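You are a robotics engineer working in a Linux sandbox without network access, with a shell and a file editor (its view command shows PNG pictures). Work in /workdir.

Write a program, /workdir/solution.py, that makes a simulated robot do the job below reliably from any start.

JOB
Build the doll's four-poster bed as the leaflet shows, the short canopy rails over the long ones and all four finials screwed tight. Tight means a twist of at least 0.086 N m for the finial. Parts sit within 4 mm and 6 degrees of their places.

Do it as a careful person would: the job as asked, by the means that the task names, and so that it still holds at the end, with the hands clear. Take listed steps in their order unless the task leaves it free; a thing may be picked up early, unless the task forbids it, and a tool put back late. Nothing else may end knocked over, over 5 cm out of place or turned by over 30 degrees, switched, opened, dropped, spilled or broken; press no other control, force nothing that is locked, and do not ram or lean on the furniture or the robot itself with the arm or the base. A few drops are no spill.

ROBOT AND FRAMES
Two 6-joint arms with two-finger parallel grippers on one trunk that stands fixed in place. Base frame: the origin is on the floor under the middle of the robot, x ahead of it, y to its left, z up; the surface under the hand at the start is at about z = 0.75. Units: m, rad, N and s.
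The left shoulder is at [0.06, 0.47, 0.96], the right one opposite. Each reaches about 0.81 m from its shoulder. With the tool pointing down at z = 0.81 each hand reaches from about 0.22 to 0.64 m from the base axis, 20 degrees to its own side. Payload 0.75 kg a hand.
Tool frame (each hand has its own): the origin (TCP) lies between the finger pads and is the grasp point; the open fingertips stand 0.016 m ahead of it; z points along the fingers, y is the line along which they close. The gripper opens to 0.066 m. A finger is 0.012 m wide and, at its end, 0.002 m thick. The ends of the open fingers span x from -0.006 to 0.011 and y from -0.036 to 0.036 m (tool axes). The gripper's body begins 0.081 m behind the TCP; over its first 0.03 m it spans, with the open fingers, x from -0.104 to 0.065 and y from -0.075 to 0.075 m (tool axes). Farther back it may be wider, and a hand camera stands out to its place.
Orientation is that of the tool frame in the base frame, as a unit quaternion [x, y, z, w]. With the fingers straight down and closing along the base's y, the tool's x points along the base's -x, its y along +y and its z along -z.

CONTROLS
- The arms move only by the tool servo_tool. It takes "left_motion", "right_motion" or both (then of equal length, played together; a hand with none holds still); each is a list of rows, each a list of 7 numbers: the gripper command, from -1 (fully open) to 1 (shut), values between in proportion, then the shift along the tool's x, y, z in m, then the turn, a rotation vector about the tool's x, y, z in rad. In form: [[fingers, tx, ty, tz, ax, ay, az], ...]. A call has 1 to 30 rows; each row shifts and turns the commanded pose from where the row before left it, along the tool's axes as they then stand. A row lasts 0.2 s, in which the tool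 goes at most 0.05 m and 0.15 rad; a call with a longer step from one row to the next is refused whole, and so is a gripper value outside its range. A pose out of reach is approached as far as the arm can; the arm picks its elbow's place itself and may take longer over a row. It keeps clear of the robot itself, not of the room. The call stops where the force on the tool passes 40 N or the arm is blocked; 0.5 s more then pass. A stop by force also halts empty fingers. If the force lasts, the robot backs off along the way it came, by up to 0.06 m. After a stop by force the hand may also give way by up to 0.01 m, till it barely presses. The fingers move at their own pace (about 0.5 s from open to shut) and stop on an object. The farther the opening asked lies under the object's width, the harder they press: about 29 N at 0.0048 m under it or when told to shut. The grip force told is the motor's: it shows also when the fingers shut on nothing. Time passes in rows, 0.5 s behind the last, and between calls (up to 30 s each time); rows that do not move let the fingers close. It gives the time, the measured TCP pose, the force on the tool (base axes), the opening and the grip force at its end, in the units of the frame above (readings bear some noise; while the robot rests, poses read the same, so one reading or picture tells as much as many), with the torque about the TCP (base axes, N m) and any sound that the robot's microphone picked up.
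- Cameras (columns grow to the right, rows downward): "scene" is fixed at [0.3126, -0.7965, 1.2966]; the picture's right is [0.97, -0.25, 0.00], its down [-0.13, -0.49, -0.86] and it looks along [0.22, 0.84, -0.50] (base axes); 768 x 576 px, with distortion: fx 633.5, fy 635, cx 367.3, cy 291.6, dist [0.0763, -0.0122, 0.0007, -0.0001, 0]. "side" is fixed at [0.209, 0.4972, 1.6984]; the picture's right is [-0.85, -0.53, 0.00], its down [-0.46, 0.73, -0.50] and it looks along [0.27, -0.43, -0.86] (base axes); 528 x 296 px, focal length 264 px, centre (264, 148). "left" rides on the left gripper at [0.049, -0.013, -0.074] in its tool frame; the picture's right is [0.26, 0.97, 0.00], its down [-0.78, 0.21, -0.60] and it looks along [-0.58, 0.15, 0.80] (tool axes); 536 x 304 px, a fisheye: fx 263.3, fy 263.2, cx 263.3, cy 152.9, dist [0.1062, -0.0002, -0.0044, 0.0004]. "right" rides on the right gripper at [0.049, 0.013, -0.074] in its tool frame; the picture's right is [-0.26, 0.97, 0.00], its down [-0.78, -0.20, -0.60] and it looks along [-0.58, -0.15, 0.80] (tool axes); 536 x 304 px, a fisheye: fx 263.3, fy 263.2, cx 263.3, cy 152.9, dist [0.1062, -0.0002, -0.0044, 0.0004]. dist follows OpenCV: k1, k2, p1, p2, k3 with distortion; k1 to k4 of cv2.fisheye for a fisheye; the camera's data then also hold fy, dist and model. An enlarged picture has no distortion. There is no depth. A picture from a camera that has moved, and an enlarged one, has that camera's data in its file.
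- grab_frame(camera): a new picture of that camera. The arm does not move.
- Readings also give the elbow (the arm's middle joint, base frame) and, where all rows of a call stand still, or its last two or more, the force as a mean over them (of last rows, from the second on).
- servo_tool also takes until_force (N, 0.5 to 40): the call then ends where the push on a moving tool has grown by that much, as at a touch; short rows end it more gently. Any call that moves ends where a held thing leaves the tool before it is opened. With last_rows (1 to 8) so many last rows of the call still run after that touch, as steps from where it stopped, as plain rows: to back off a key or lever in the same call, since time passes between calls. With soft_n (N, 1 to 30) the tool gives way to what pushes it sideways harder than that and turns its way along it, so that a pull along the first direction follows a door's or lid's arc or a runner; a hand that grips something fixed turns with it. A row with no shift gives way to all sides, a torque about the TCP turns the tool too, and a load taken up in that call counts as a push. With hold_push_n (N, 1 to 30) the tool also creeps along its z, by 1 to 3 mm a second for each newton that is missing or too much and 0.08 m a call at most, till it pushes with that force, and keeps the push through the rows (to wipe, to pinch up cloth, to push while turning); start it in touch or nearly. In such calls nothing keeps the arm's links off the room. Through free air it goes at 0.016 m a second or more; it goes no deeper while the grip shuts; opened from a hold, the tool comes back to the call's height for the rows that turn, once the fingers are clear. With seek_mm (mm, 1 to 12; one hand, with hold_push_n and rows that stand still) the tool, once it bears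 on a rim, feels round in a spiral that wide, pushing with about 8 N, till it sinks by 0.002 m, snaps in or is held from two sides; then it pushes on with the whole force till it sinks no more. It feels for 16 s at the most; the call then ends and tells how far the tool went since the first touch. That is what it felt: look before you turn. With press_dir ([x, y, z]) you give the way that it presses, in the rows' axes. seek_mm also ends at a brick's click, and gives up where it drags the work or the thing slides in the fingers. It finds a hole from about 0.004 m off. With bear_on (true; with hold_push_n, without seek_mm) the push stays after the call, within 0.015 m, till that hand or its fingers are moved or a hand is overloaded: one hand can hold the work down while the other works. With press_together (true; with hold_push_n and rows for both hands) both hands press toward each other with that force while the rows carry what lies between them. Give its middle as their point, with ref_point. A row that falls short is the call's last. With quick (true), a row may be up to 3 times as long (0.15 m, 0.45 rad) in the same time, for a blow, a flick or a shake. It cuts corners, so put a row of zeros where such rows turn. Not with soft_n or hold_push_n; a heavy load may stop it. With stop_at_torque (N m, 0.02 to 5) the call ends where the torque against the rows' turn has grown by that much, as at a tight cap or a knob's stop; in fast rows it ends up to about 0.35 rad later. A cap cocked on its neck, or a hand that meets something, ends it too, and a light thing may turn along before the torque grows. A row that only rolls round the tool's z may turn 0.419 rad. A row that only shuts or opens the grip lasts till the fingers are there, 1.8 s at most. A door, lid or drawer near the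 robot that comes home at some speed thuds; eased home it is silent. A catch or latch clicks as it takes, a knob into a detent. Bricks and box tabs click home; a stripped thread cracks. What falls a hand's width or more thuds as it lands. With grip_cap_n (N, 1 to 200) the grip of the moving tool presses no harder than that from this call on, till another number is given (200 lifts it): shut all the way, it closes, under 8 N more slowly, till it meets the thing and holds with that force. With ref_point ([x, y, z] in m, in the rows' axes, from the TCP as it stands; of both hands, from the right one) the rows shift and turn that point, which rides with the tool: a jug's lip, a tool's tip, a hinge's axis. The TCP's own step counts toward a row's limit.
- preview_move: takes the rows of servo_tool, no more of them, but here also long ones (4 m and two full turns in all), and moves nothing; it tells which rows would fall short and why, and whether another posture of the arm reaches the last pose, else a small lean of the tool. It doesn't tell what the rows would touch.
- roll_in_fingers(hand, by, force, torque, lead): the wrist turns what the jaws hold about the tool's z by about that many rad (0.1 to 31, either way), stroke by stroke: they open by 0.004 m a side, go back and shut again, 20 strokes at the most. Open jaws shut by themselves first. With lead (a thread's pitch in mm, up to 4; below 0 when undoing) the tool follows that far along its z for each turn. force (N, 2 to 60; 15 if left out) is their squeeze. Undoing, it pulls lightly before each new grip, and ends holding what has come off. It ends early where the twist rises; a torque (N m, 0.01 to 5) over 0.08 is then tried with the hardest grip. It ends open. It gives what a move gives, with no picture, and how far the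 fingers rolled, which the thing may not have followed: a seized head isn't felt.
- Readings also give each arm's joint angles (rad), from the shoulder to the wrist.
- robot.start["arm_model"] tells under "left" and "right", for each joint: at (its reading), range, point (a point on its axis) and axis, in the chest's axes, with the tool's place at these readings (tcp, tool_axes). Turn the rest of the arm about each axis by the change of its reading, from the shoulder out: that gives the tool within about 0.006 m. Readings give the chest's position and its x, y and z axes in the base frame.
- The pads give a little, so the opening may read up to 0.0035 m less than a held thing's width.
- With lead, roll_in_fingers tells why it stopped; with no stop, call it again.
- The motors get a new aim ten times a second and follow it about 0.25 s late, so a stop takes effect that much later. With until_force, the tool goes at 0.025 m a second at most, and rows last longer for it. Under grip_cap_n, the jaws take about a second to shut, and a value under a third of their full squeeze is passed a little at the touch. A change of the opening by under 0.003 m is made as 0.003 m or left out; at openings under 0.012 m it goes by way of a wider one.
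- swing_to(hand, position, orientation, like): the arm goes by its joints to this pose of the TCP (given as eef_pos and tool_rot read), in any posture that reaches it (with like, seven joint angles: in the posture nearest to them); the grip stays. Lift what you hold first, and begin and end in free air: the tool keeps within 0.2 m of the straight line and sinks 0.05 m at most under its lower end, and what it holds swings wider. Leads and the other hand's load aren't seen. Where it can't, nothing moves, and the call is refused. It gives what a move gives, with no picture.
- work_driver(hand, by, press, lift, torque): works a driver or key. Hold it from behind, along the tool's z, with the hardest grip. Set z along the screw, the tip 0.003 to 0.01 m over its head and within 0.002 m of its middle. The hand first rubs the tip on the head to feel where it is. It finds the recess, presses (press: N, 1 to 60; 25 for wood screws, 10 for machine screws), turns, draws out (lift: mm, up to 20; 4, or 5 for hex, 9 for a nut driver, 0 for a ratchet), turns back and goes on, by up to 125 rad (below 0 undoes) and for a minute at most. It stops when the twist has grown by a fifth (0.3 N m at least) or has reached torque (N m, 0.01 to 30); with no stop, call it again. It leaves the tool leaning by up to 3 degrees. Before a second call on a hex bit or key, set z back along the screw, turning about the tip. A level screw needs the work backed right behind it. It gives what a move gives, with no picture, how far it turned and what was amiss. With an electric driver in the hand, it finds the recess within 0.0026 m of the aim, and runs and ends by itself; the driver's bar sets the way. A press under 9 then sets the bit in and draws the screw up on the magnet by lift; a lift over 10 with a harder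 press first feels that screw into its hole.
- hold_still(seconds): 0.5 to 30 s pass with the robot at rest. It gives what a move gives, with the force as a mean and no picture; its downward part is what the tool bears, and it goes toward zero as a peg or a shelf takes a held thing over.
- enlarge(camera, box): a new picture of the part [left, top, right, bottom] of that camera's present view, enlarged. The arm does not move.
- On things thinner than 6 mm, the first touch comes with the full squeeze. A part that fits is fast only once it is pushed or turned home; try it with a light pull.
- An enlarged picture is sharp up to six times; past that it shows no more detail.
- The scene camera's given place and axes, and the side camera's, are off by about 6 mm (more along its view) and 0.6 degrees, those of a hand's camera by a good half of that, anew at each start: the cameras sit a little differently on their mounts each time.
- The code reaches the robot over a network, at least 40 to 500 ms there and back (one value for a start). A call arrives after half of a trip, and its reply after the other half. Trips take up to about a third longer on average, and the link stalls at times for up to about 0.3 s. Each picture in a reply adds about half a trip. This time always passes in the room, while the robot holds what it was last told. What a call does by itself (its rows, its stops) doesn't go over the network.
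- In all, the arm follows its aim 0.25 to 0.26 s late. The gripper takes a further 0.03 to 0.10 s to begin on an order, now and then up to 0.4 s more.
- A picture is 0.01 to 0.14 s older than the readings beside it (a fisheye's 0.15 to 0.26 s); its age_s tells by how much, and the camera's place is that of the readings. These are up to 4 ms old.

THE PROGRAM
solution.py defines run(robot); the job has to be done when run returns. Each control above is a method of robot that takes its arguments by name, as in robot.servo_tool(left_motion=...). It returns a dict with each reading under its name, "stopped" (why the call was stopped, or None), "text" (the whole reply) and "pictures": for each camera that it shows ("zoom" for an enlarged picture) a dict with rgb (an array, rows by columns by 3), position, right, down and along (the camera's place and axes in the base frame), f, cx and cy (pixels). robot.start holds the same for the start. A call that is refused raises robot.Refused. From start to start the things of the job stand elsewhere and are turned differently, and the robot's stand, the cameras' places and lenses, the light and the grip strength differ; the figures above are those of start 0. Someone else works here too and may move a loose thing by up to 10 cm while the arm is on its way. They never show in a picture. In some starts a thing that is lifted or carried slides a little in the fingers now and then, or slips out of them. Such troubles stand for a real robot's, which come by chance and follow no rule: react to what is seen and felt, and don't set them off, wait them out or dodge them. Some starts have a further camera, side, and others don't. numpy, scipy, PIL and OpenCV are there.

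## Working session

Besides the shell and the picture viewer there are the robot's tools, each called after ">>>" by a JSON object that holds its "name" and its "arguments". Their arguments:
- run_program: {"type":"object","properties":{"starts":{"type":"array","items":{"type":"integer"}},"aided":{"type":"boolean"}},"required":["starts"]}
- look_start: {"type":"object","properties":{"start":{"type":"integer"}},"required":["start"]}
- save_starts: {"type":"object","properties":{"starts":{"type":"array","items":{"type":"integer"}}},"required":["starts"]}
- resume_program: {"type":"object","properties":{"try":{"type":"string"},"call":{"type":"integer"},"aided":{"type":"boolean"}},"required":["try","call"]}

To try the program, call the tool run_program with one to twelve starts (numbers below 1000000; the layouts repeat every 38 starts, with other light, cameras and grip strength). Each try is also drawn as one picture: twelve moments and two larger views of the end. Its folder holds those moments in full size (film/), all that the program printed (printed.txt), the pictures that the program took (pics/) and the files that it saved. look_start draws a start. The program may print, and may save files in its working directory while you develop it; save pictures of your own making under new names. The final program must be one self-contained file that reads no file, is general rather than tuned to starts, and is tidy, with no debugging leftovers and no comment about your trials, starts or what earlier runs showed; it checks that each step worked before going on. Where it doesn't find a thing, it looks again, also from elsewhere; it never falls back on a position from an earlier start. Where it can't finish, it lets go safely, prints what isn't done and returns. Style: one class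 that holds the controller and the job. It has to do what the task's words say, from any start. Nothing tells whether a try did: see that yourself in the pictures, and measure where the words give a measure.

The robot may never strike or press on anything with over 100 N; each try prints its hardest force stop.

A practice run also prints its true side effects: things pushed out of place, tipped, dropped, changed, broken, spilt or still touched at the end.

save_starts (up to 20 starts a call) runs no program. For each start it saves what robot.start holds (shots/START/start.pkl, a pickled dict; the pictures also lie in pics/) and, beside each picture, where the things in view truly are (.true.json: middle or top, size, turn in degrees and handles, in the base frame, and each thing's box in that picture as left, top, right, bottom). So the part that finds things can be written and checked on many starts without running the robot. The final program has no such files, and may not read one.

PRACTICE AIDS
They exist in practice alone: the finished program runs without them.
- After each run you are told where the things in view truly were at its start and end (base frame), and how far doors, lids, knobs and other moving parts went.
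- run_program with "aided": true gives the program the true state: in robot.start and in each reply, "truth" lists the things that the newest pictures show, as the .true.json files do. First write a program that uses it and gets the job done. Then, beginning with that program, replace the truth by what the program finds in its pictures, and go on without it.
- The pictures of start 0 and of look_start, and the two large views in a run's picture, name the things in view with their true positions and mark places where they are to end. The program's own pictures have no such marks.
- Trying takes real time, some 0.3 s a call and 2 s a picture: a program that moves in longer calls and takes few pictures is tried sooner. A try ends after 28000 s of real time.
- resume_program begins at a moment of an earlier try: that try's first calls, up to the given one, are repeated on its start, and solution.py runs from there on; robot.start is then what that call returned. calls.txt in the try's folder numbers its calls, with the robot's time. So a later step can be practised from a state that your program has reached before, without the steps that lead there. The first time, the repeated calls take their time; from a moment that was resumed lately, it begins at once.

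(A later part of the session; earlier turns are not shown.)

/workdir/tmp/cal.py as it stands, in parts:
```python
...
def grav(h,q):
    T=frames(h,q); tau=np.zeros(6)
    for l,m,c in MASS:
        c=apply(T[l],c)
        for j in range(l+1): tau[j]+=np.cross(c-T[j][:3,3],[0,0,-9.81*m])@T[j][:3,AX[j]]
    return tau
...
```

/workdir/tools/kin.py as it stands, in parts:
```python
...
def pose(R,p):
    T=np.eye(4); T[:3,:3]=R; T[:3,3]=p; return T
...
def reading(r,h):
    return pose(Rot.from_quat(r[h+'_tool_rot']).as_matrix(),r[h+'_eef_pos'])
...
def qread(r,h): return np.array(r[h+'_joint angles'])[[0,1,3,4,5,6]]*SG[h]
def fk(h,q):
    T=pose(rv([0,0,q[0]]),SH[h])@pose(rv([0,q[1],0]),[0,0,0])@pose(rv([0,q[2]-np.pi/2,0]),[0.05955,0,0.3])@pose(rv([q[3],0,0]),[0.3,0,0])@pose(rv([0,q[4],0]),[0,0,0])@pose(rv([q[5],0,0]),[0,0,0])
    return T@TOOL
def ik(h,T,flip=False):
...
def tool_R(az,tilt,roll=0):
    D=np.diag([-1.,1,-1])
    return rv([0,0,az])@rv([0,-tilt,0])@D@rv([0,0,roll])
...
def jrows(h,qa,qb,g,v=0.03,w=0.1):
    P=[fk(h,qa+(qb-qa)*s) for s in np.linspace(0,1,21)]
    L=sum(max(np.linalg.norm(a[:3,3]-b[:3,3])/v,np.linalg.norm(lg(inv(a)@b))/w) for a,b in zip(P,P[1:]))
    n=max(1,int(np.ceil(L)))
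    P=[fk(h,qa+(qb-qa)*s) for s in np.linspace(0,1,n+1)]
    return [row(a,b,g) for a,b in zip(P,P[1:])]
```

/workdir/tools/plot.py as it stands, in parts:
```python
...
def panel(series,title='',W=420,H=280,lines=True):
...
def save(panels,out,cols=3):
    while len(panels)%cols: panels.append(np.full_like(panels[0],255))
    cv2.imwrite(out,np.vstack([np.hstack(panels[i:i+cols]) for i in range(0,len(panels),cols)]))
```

View /workdir/tmp/a.png

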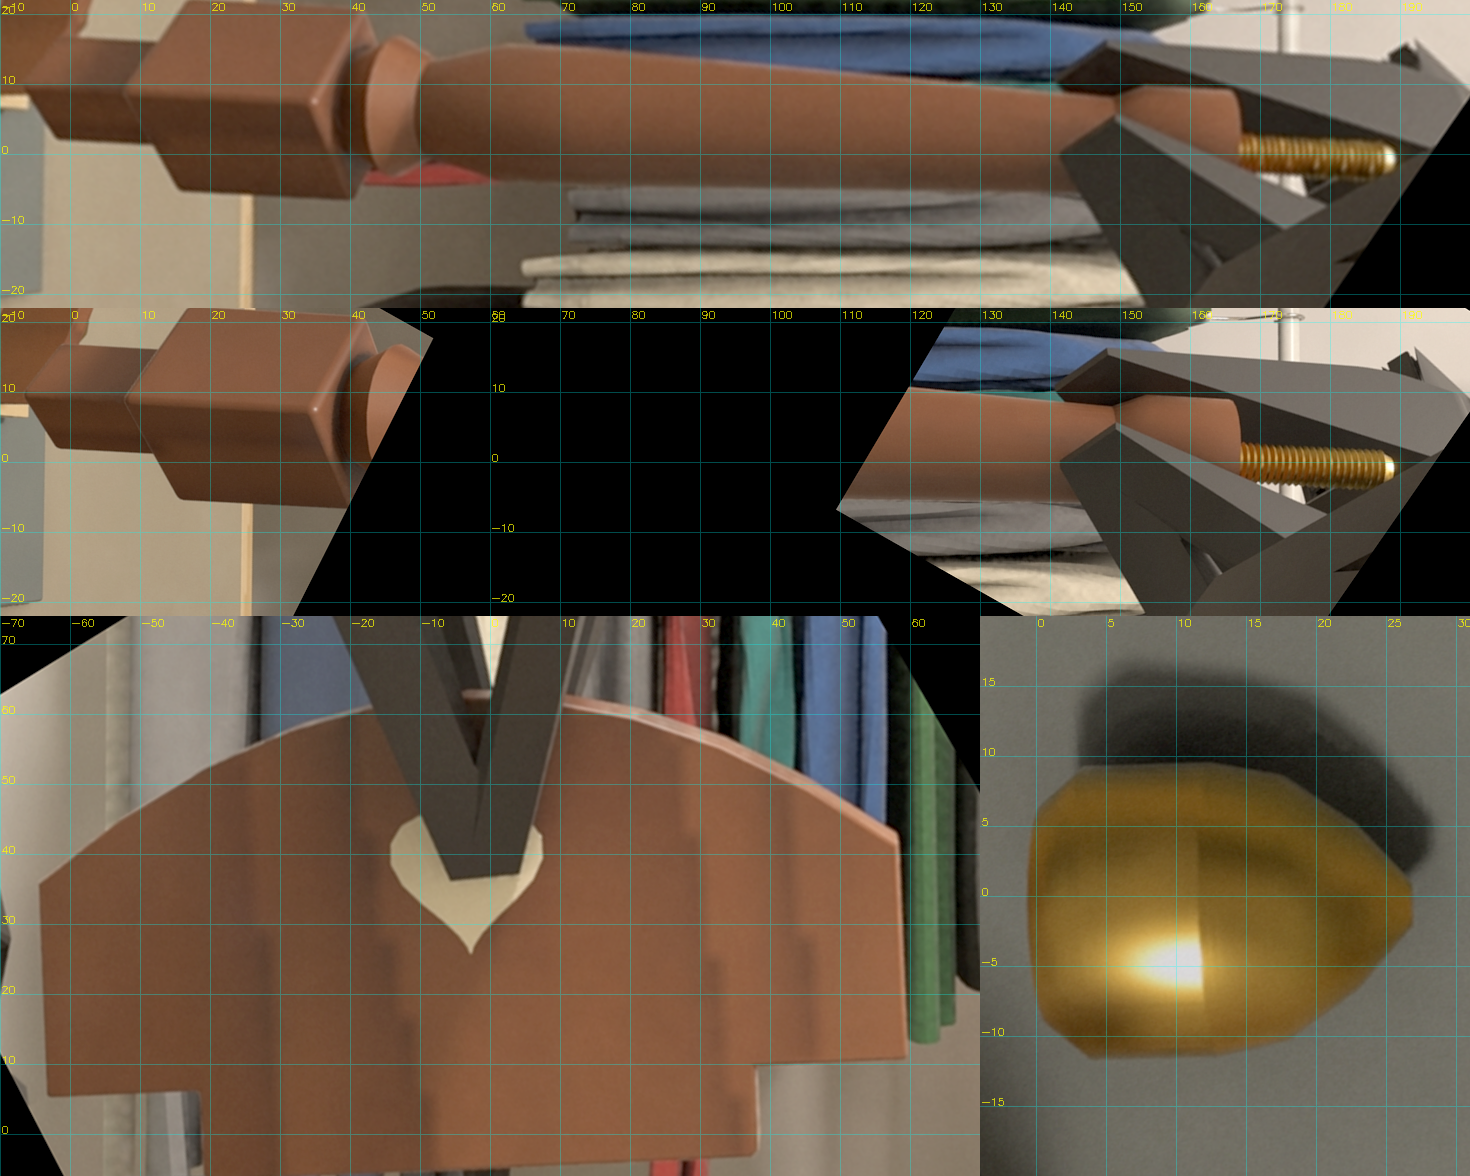

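```bash
cd /workdir
cat tools/kin.py > solution.py; cat >> solution.py <<'EOF'
def run(robot):
    np.set_printoptions(precision=1,suppress=True,linewidth=200)
    st=robot.start; log=[]
    cmd={h:ik(h,reading(st,h)) for h in('left','right')}
    rng=np.random.default_rng(int(st['left_eef_pos'][0]*1e4))
    def go(h,q,tag='',still=0,**k):
        rows=jrows(h,cmd[h],q,-1,**k)+[[-1,0,0,0,0,0,0]]*still
        while rows:
            r=robot.servo_tool(**{h+'_motion':rows[:30]}); rows=rows[30:]
            if r['stopped']: print('STOP',r['stopped'])
        r.pop('truth',0); log.append((h,tag,q.copy(),q-cmd[h],r)); cmd[h]=q.copy()
        return r
    def note(h,tag,r): r.pop('truth',0); log.append((h,tag,cmd[h].copy(),0*cmd[h],r))
    for h,s in(('left',1),('right',-1)):
        q0=ik(h,pose(tool_R(-0.4*s,0.5),[0.55,0.3*s,1.06])); q=q0.copy(); go(h,q-0.05); go(h,q,'base',2)
        if h=='left':
          for j in(5,4,0,2,1):
            for k in range(14):
                q=q+np.eye(6)[j]*0.002; go(h,q,'fine%d'%j,1)
          continue
        for k in range(40):
            q=None
            while q is None or q[4]<0.3: q=ik(h,pose(tool_R(rng.uniform(-1,1),rng.uniform(0,0.9),rng.uniform(-.5,.5)),[rng.uniform(0.3,0.75),s*rng.uniform(0.3,0.5),rng.uniform(1.02,1.15)]))
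            go(h,q,'rand',2,v=0.045,w=0.14); go(h,q+rng.choice([-1,1],6)*0.06*[1,0.8,0.8,1,1,1],'rand',2)
        def probe(tag):
            for sg in(1,-1):
                go(h,q0-sg*0.06); go(h,q0,tag,2)
        probe('plain')
        for k in range(6): note(h,'hold',robot.hold_still(seconds=0.5))
        F=fk(h,q0); go(h,q0-0.3)
        r=robot.swing_to(hand=h,position=list(F[:3,3]),orientation=list(Rot.from_matrix(F[:3,:3]).as_quat())); cmd[h]=q0.copy(); note(h,'swung',r); probe('swing')
        note(h,'softed',robot.servo_tool(right_motion=[[-1,0,0,0.0,0,0,0]]*2,soft_n=5)); probe('soft')
        note(h,'torq',robot.servo_tool(right_motion=[[-1,0,0,0.0,0,0,0.1],[-1,0,0,0.0,0,0,-0.1]],stop_at_torque=0.5)); probe('torq')
        note(h,'cap',robot.servo_tool(right_motion=[[-1,0,0,0.0,0,0,0.]],grip_cap_n=8)); probe('cap')
    pickle.dump(log,open('log.pkl','wb'))
EOF
```

```text
(no output)
```

>>> {"name": "run_program", "arguments": {"starts": [0,1]}}

```text
start 0: the program crashed; ended at 90 s after 77 calls; force stops 0; side effects: none; picture: runs/006_start0/film.png
truly, at the start (base frame, m): doll bed frame middle [0.512, 0.051, 0.78], turned -94.0 degrees; bed slat middle [0.326, 0.361, 0.771], turned -94.0 degrees; bed slat middle [0.384, 0.357, 0.771], turned -94.0 degrees; bed slat middle [0.442, 0.353, 0.771], turned -94.0 degrees; bed slat middle [0.5, 0.349, 0.771], turned -94.0 degrees; doll bed headboard middle [0.45, -0.21, 0.811], turned -90.0 degrees; doll bed footboard middle [0.45, -0.3, 0.793], turned -90.0 degrees; bedpost middle [0.585, -0.171, 0.853], turned -90.0 degrees; bedpost middle [0.585, -0.227, 0.853], turned -90.0 degrees; bedpost middle [0.585, -0.283, 0.853], turned -90.0 degrees; bedpost middle [0.585,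 -0.339, 0.853], turned -90.0 degrees; long canopy rail middle [0.305, 0.044, 0.77], turned -94.0 degrees; short canopy rail middle [0.556, 0.345, 0.77], turned -94.0 degrees; long canopy rail middle [0.356, 0.04, 0.77], turned -94.0 degrees; short canopy rail middle [0.61, 0.341, 0.77], turned -94.0 degrees; finial middle [0.335, -0.171, 0.771], turned -90.0 degrees
truly, at the end (base frame, m): doll bed frame middle [0.512, 0.051, 0.78], turned -94.0 degrees; bed slat middle [0.326, 0.361, 0.771], turned -94.0 degrees; bed slat middle [0.384, 0.357, 0.771], turned -94.0 degrees; bed slat middle [0.442, 0.353, 0.771], turned -94.0 degrees; bed slat middle [0.5, 0.349, 0.771], turned -94.0 degrees; doll bed headboard middle [0.45, -0.21, 0.811], turned -90.0 degrees; doll bed footboard middle [0.45, -0.3, 0.793], turned -90.0 degrees; bedpost middle [0.585, -0.171, 0.853], turned -90.0 degrees; bedpost middle [0.585, -0.227, 0.853], turned -90.0 degrees; bedpost middle [0.585, -0.283, 0.853], turned -90.0 degrees; bedpost middle [0.585, -0.339, 0.853], turned -90.0 degrees; long canopy rail middle [0.305, 0.044, 0.77], turned -94.0 degrees; short canopy rail middle [0.556, 0.345, 0.77], turned -94.0 degrees; long canopy rail middle [0.356, 0.04, 0.77], turned -94.0 degrees; short canopy rail middle [0.61, 0.341, 0.77], turned -94.0 degrees; finial middle [0.335, -0.171, 0.771], turned -90.0 degrees
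Traceback (most recent call last):
  File "solution.py", line 63, in run
    go(h,q,'rand',2,v=0.045,w=0.14); go(h,q+rng.choice([-1,1],6)*0.06*[1,0.8,0.8,1,1,1],'rand',2)
    ~~^^^^^^^^^^^^^^^^^^^^^^^^^^^^^
  File "solution.py", line 48, in go
    r=robot.servo_tool(**{h+'_motion':rows[:30]}); rows=rows[30:]
Refused: row 9 steps farther than a row can; nothing moved

start 1: the program crashed; ended at 84 s after 77 calls; force stops 0; side effects: none; picture: runs/006_start1/film.png
truly, at the start (base frame, m): doll bed frame middle [0.523, -0.042, 0.78], turned -94.0 degrees; bed slat middle [0.328, 0.24, 0.771], turned -88.0 degrees; bed slat middle [0.386, 0.242, 0.771], turned -88.0 degrees; bed slat middle [0.444, 0.245, 0.771], turned -88.0 degrees; bed slat middle [0.502, 0.247, 0.771], turned -88.0 degrees; doll bed headboard middle [0.45, -0.31, 0.811], turned -90.0 degrees; doll bed footboard middle [0.45, -0.4, 0.793], turned -90.0 degrees; bedpost middle [0.585, -0.271, 0.853], turned -90.0 degrees; bedpost middle [0.585, -0.327, 0.853], turned -90.0 degrees; bedpost middle [0.585, -0.383, 0.853], turned -90.0 degrees; bedpost middle [0.585, -0.439, 0.853], turned -90.0 degrees; long canopy rail middle [0.306, -0.05, 0.77], turned -90.0 degrees; short canopy rail middle [0.557, 0.249, 0.77], turned -88.0 degrees; long canopy rail middle [0.358, -0.05, 0.77], turned -90.0 degrees; short canopy rail middle [0.611, 0.252, 0.77], turned -88.0 degrees; finial middle [0.407, -0.194, 0.76], turned -104.0 degrees
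truly, at the end (base frame, m): doll bed frame middle [0.523, -0.042, 0.78], turned -94.0 degrees; bed slat middle [0.328, 0.24, 0.771], turned -88.0 degrees; bed slat middle [0.386, 0.242, 0.771], turned -88.0 degrees; bed slat middle [0.444, 0.245, 0.771], turned -88.0 degrees; bed slat middle [0.502, 0.247, 0.771], turned -88.0 degrees; doll bed headboard middle [0.45, -0.31, 0.811], turned -90.0 degrees; doll bed footboard middle [0.45, -0.4, 0.793], turned -90.0 degrees; bedpost middle [0.585, -0.271, 0.853], turned -90.0 degrees; bedpost middle [0.585, -0.327, 0.853], turned -90.0 degrees; bedpost middle [0.585, -0.383, 0.853], turned -90.0 degrees; bedpost middle [0.585, -0.439, 0.853], turned -90.0 degrees; long canopy rail middle [0.306, -0.05, 0.77], turned -90.0 degrees; short canopy rail middle [0.557, 0.249, 0.77], turned -88.0 degrees; long canopy rail middle [0.358, -0.05, 0.77], turned -90.0 degrees; short canopy rail middle [0.611, 0.252, 0.77], turned -88.0 degrees; finial middle [0.407, -0.194, 0.76], turned -104.0 degrees
Traceback (most recent call last):
  File "solution.py", line 63, in run
    go(h,q,'rand',2,v=0.045,w=0.14); go(h,q+rng.choice([-1,1],6)*0.06*[1,0.8,0.8,1,1,1],'rand',2)
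    ~~^^^^^^^^^^^^^^^^^^^^^^^^^^^^^
  File "solution.py", line 48, in go
    r=robot.servo_tool(**{h+'_motion':rows[:30]}); rows=rows[30:]
Refused: row 1 steps farther than a row can; nothing moved
```

```bash
cd /workdir && cat > tmp/t.py <<'EOF'
import sys; sys.path.insert(0,'tools'); sys.path.insert(0,'tmp')
from kin import *
from plot import *
from cal import grav
np.set_printoptions(precision=1,suppress=True,linewidth=200)
S=[[] for j in range(12)]
for s in (0,1):
    log=pickle.load(open(f'runs/006_start{s}/log.pkl','rb'))
    for j in(5,4,0,2,1):
        L=[e for e in log if e[1]=='fine%d'%j]; E=np.array([qread(e[4],e[0])-e[2] for e in L])*1e3
        print(j,E[:,j],'others',E.std(0))
    L=[e for e in log if e[1]=='rand']; E=np.array([qread(e[4],e[0])-e[2] for e in L])*1e3; D=np.array([e[3] for e in L]); G=np.array([grav(e[0],e[2]) for e in L])
    for j in range(6):
        for sg in(1,-1):
            k=D[:,j]*sg>0.045; S[j].append((G[k,j] if j else np.flatnonzero(k),E[k,j])); S[j+6].append((np.flatnonzero(k),E[k,j]))
    if s==0:
      for e in log:
        if e[1] in('plain','swung','swing','soft','softed','torq','cap','hold'): print(e[1],(qread(e[4],e[0])-e[2])*1e3,e[4]['right_contact_force'],e[4]['right_ft_torque'])
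save([panel(S[j],'j%d q-cmd vs %s'%(j%6,'grav' if j<6 else 'step'),lines=False,H=240) for j in range(12)],'tmp/a.png')
EOF
python3 tmp/t.py | tail -n +5
```

```text
Traceback (most recent call last):
  File "/workdir/tmp/t.py", line 8, in <module>
    log=pickle.load(open(f'runs/006_start{s}/log.pkl','rb'))
                    ~~~~^^^^^^^^^^^^^^^^^^^^^^^^^^^^^^^^^^^
FileNotFoundError: [Errno 2] No such file or directory: 'runs/006_start0/log.pkl'
```

View /workdir/tmp/a.png

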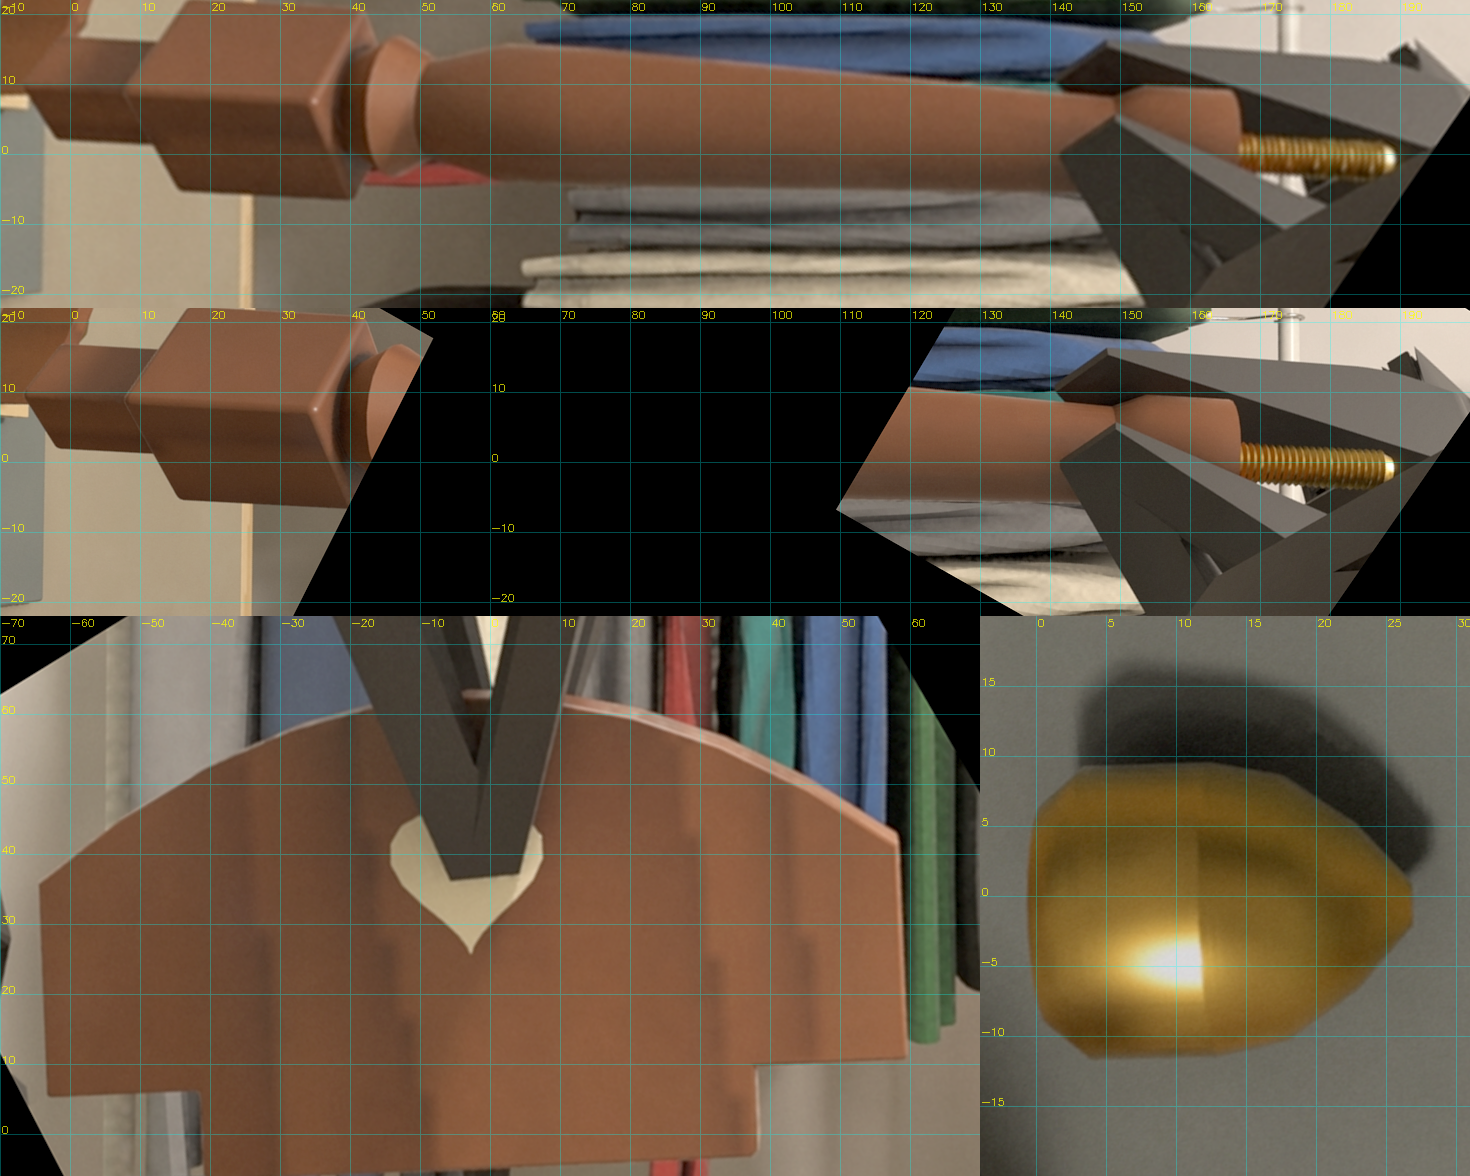

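```bash
cd /workdir && ls -la . src tools tmp runs | head -120 && cat src/10_geom.py
```

```text
.:
total 48
drwxr-xr-x  9 agent agent 4096 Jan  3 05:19 .
drwxr-xr-x 22 root  root  4096 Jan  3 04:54 ..
drwxr-xr-x  2 agent agent 4096 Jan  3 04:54 pics
drwxr-xr-x 11 agent agent 4096 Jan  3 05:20 runs
drwxr-xr-x 22 agent agent 4096 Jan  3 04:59 shots
-rw-r--r--  1 agent agent 4108 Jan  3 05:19 solution.py
drwxr-xr-x  2 agent agent 4096 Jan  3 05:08 src
drwxr-xr-x  3 agent agent 4096 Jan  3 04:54 start0
drwxr-xr-x  2 agent agent 4096 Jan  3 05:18 tmp
drwxr-xr-x  2 agent agent 4096 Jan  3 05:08 tools

runs:
total 44
drwxr-xr-x 11 agent agent 4096 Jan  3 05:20 .
drwxr-xr-x  9 agent agent 4096 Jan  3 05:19 ..
drwxr-xr-x  4 agent agent 4096 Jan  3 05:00 002_start0
drwxr-xr-x  4 agent agent 4096 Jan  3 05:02 003_start0
drwxr-xr-x  4 agent agent 4096 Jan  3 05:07 004_start0
drwxr-xr-x  4 agent agent 4096 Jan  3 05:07 004_start1
drwxr-xr-x  4 agent agent 4096 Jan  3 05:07 004_start5
drwxr-xr-x  4 agent agent 4096 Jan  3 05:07 004_start9
drwxr-xr-x  4 agent agent 4096 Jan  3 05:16 005_start0
drwxr-xr-x  4 agent agent 4096 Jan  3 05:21 006_start0
drwxr-xr-x  4 agent agent 4096 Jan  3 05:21 006_start1

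src:
total 20
drwxr-xr-x 2 agent agent 4096 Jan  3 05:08 .
drwxr-xr-x 9 agent agent 4096 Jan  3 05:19 ..
-rw-r--r-- 1 agent agent 9595 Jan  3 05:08 10_geom.py

tmp:
total 126768
drwxr-xr-x 2 agent agent      4096 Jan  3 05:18 .
drwxr-xr-x 9 agent agent      4096 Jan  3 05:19 ..
-rw-r--r-- 1 agent agent 124865396 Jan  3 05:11 V.pkl
-rw-r--r-- 1 agent agent   1738515 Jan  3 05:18 a.png
-rw-r--r-- 1 agent agent   3158425 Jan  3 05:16 b.png
-rw-r--r-- 1 agent agent      3837 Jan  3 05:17 cal.pkl
-rw-r--r-- 1 agent agent      2326 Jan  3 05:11 cal.py
-rw-r--r-- 1 agent agent      1002 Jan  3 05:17 cal2.py
-rw-r--r-- 1 agent agent      3672 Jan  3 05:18 cal3.pkl
-rw-r--r-- 1 agent agent      2090 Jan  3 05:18 cal3.py
-rw-r--r-- 1 agent agent      2038 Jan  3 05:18 surv.py
-rw-r--r-- 1 agent agent      1121 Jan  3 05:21 t.py
-rw-r--r-- 1 agent agent       810 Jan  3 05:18 t2.py

tools:
total 32
drwxr-xr-x 2 agent agent 4096 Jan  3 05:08 .
drwxr-xr-x 9 agent agent 4096 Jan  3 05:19 ..
-rw-r--r-- 1 agent agent 5185 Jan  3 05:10 fit0.py
-rw-r--r-- 1 agent agent 2019 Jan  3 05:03 kin.py
-rw-r--r-- 1 agent agent  943 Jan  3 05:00 lay.py
-rw-r--r-- 1 agent agent  851 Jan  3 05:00 mont.py
-rw-r--r-- 1 agent agent 1298 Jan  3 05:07 plot.py
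import itertools
from types import SimpleNamespace as Record

import cv2
import numpy as np
from scipy.spatial import ConvexHull

MM = 0.001
EX, EY, EZ = np.eye(3)


# ---------------------------------------------------------------- rigid motions

def unit(v):
    return v / np.maximum(np.linalg.norm(v, axis=-1, keepdims=True), 1e-12)


def rot(vector):
    """Rotation matrix of a rotation vector."""
    return cv2.Rodrigues(np.asarray(vector, float))[0]


def rotvec(R):
    """Rotation vector of a rotation matrix or pose."""
    v = np.array([R[2, 1] - R[1, 2], R[0, 2] - R[2, 0], R[1, 0] - R[0, 1]]) / 2
    sin, cos = np.linalg.norm(v), (R[0, 0] + R[1, 1] + R[2, 2] - 1) / 2
    if cos < -0.99:
        return cv2.Rodrigues(np.ascontiguousarray(R[:3, :3]))[0].ravel()
    return v if sin < 1e-9 else v * np.arctan2(sin, cos) / sin


def pose(R=None, p=(0, 0, 0)):
    T = np.eye(4)
    T[:3, 3] = p
    if R is not None:
        T[:3, :3] = R
    return T


def shift(x, y, z):
    return pose(None, (x, y, z))


def turn(axis, angle):
    return pose(rot(np.multiply(axis, angle)))


def inv(T):
    return pose(T[:3, :3].T, -T[:3, :3].T @ T[:3, 3])


def apply(T, points):
    return np.asarray(points) @ T[:3, :3].T + T[:3, 3]


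def skew(v):
    return np.array([[0, -v[2], v[1]], [v[2], 0, -v[0]], [-v[1], v[0], 0]])


def nudge(step):
    """Pose of a small shift and turn."""
    return pose(rot(step[3:]), step[:3])


def adjoint(T):
    """Carries a small shift and turn from the axes of T into the axes that T is given in."""
    R = T[:3, :3]
    return np.block([[R, skew(T[:3, 3]) @ R], [np.zeros((3, 3)), R]])


# ---------------------------------------------------------------- shapes (built in mm)

def solid(corners, material):
    """A convex piece, as its corners and its bounding planes."""
    corners = np.asarray(corners, float) * MM
    planes = np.unique(ConvexHull(corners).equations.round(7), axis=0)
    return Record(corners=corners, planes=planes, material=material)


def edge(a, b, normal_a, normal_b):
    """Samples of a sharp edge: point, tangent and the normals of its two faces."""
    a, b = np.asarray(a, float), np.asarray(b, float)
    count = max(1, int(np.linalg.norm(b - a) / 1.2))
    points = a + np.outer((np.arange(count) + 0.5) / count, b - a)
    return np.c_[points * MM, np.tile(np.r_[unit(b - a), normal_a, normal_b], (count, 1))]


def box(centre, size):
    return np.array([np.subtract(centre, np.divide(size, 2)), np.add(centre, np.divide(size, 2))])


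def slab(x, y, length, width, bottom, top):
    return box((x, y, (bottom + top) / 2), (length, width, top - bottom))


def carve(block, cut):
    """The boxes that remain of a box when another is cut out of it."""
    if np.any(np.minimum(block[1], cut[1]) <= np.maximum(block[0], cut[0])):
        return [block]
    rest, block = [], block.copy()
    for axis, side in itertools.product((2, 0, 1), (0, 1)):
        if block[0, axis] < cut[side, axis] < block[1, axis]:
            rest.append(block.copy())
            rest[-1][1 - side, axis] = block[side, axis] = cut[side, axis]
    return rest


def blocks(material, boxes, cuts=()):
    """A piece made of upright boxes, less the boxes cut out of them."""
    for cut in cuts:
        boxes = [rest for block in boxes for rest in carve(block, cut)]
    bounds = np.array(boxes)
    edges = []
    for axis in range(3):
        u, v = np.eye(3)[(axis + 1) % 3], np.eye(3)[(axis + 2) % 3]
        w, stops = np.eye(3)[axis], np.unique(bounds[:, :, axis].round(5))
        lines = {(round(b[i] @ u, 5), round(b[j] @ v, 5)) for b in boxes for i in (0, 1) for j in (0, 1)}
        quarters = np.array([(1, 1), (1, -1), (-1, 1), (-1, -1)])
        for a, b in sorted(lines):
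            foot = a * u + b * v
            probes = foot + np.outer((stops[1:] + stops[:-1]) / 2, w)[:, None] + 0.001 * quarters @ [u, v]
            probes = probes[:, :, None]
            filled = ((probes > bounds[:, 0]) & (probes < bounds[:, 1])).all(-1).any(-1)
            for pattern, run in itertools.groupby(range(len(filled)), lambda k: tuple(filled[k])):
                if sum(pattern) == 1:
                    run, (su, sv) = list(run), -quarters[np.argmax(pattern)]
                    edges.append(edge(foot + stops[run[0]] * w, foot + stops[run[-1] + 1] * w, su * u, sv * v))
    solids = [solid(list(itertools.product(*block.T)), material) for block in boxes]
    return Record(solids=solids, edges=edges, flanks=[])


def plate(material, contour, thickness):
    """A convex board: its contour runs anticlockwise in y and z, its thickness lies along x."""
    ring = np.array([(0, y, z) for y, z in contour], float)
    half = EX * thickness / 2
    edges = [edge(a + side * half, b + side * half, unit(np.cross(b - a, EX)), side * EX)
             for a, b in zip(ring, np.roll(ring, -1, 0)) for side in (1, -1)]
    return Record(solids=[solid(np.r_[ring + half, ring - half], material)], edges=edges, flanks=[])


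def circle(x, z, radius, normal_a, normal_b):
    """Samples of a round edge about an upright axis; its normals are given as (outward, upward)."""
    angle = np.linspace(0, 2 * np.pi, max(24, int(5 * radius)), endpoint=False)
    out = np.c_[np.cos(angle), np.sin(angle), 0 * angle]
    return np.c_[(out * radius + (x, 0, z)) * MM, np.cross(EZ, out),
                 out * normal_a[0] + EZ * normal_a[1], out * normal_b[0] + EZ * normal_b[1]]


def turned(material, profile, rims=()):
    """A piece turned about z from (height, radius) pairs; rims are the pairs that show as sharp edges."""
    profile = np.array(profile, float)
    angle = np.linspace(0, 2 * np.pi, 12, endpoint=False)
    out = np.c_[np.cos(angle), np.sin(angle), 0 * angle]
    solids, flanks, normals = [], [], [(0, -1)]
    for (z0, r0), (z1, r1) in zip(profile, profile[1:]):
        solids.append(solid(np.r_[out * r0 + EZ * z0, out * r1 + EZ * z1], material))
        count = max(1, int((z1 - z0) / 1.2))
        part = (np.arange(count) + 0.5) / count
        slope = (r1 - r0) / (z1 - z0)
        flanks.append(np.c_[(z0 + part * (z1 - z0)) * MM, (r0 + part * (r1 - r0)) * MM, np.full(count, slope)])
        normals.append(unit(np.array([1, -slope])))
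    normals.append((0, 1))
    edges = [circle(0, *profile[k], normals[:-1][k], normals[1:][k]) for k in rims]
    return Record(solids=solids, edges=edges, flanks=flanks)


def shape(*pieces, marks=()):
    """Joins pieces, and further edges, into the model of one thing."""
    solids = [s for piece in pieces for s in piece.solids]
    edges = [e for piece in pieces for e in piece.edges] + list(marks)
    flanks = [f for piece in pieces for f in piece.flanks]
    corners = np.vstack([s.corners for s in solids])
    return Record(
        solids=solids, bounds=np.array([corners.min(0), corners.max(0)]),
        planes=np.vstack([s.planes for s in solids]).astype(np.float32),
        firsts=np.cumsum([0] + [len(s.planes) for s in solids[:-1]]),
        materials=np.array([s.material for s in solids]),
        edges=np.vstack(edges + [np.zeros((0, 12))]), flanks=np.vstack(flanks + [np.zeros((0, 3))]),
        lines=np.repeat(np.arange(len(edges) + 2 * len(flanks)), [len(e) for e in edges + flanks + flanks]))


def outline(model, eye):
    """Points, tangents and line numbers of the edges and silhouettes that face an eye (model's axes)."""
    e = model.edges
    sight = unit(eye - e[:, :3])
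    facing = np.maximum((sight * e[:, 6:9]).sum(1), (sight * e[:, 9:]).sum(1)) > 0.05
    points, tangents, keep = [e[:, :3]], [e[:, 3:6]], [facing]
    z, radius, slope = model.flanks.T
    cos = (radius + slope * (eye[2] - z)) / max(np.hypot(eye[0], eye[1]), 1e-9)
    for side in (1, -1):
        angle = np.arctan2(eye[1], eye[0]) + side * np.arccos(np.clip(cos, -1, 1))
        out = np.c_[np.cos(angle), np.sin(angle), 0 * angle]
        points.append(out * radius[:, None] + np.outer(z, EZ))
        tangents.append(unit(out * slope[:, None] + EZ))
        keep.append(np.abs(cos) < 0.98)
    keep = np.concatenate(keep)
    return np.vstack(points)[keep], np.vstack(tangents)[keep], model.lines[keep]


def trace(model, eye, rays):
    """How far along each ray (in its own lengths) the model is first hit, and the material there."""
    depth, material = np.full(len(rays), np.inf), np.zeros(len(rays), int)
    steps = (model.bounds[:, None] - eye) / np.where(rays == 0, 1e-12, rays)
    near = np.flatnonzero(np.maximum(steps.min(0).max(1), 0) < steps.max(0).min(1))
    if len(near):
        normals = model.planes[:, :3]
        rate = normals @ rays[near].T.astype(np.float32) + np.float32(1e-12)
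        at = -(normals @ eye + model.planes[:, 3]).astype(np.float32)[:, None] / rate
        enter = np.maximum.reduceat(np.where(rate < 0, at, 0), model.firsts)
        leave = np.minimum.reduceat(np.where(rate > 0, at, 1e9), model.firsts)
        enter[enter >= leave] = np.inf
        depth[near], material[near] = enter.min(0), model.materials[enter.argmin(0)]
    return depth, material


def distance(model, points, within=0.06):
    """About how far points lie outside the model (below zero inside it)."""
    result = np.linalg.norm(np.maximum(0, np.maximum(model.bounds[0] - points, points - model.bounds[1])), axis=1)
    near = np.flatnonzero(result < within)
    if len(near):
        height = model.planes[:, :3] @ points[near].T.astype(np.float32) + model.planes[:, 3:]
        exact = np.maximum.reduceat(height, model.firsts).min(0)
        result[near] = np.where(result[near] > 0, np.maximum(exact, result[near]), exact)
    return result
```

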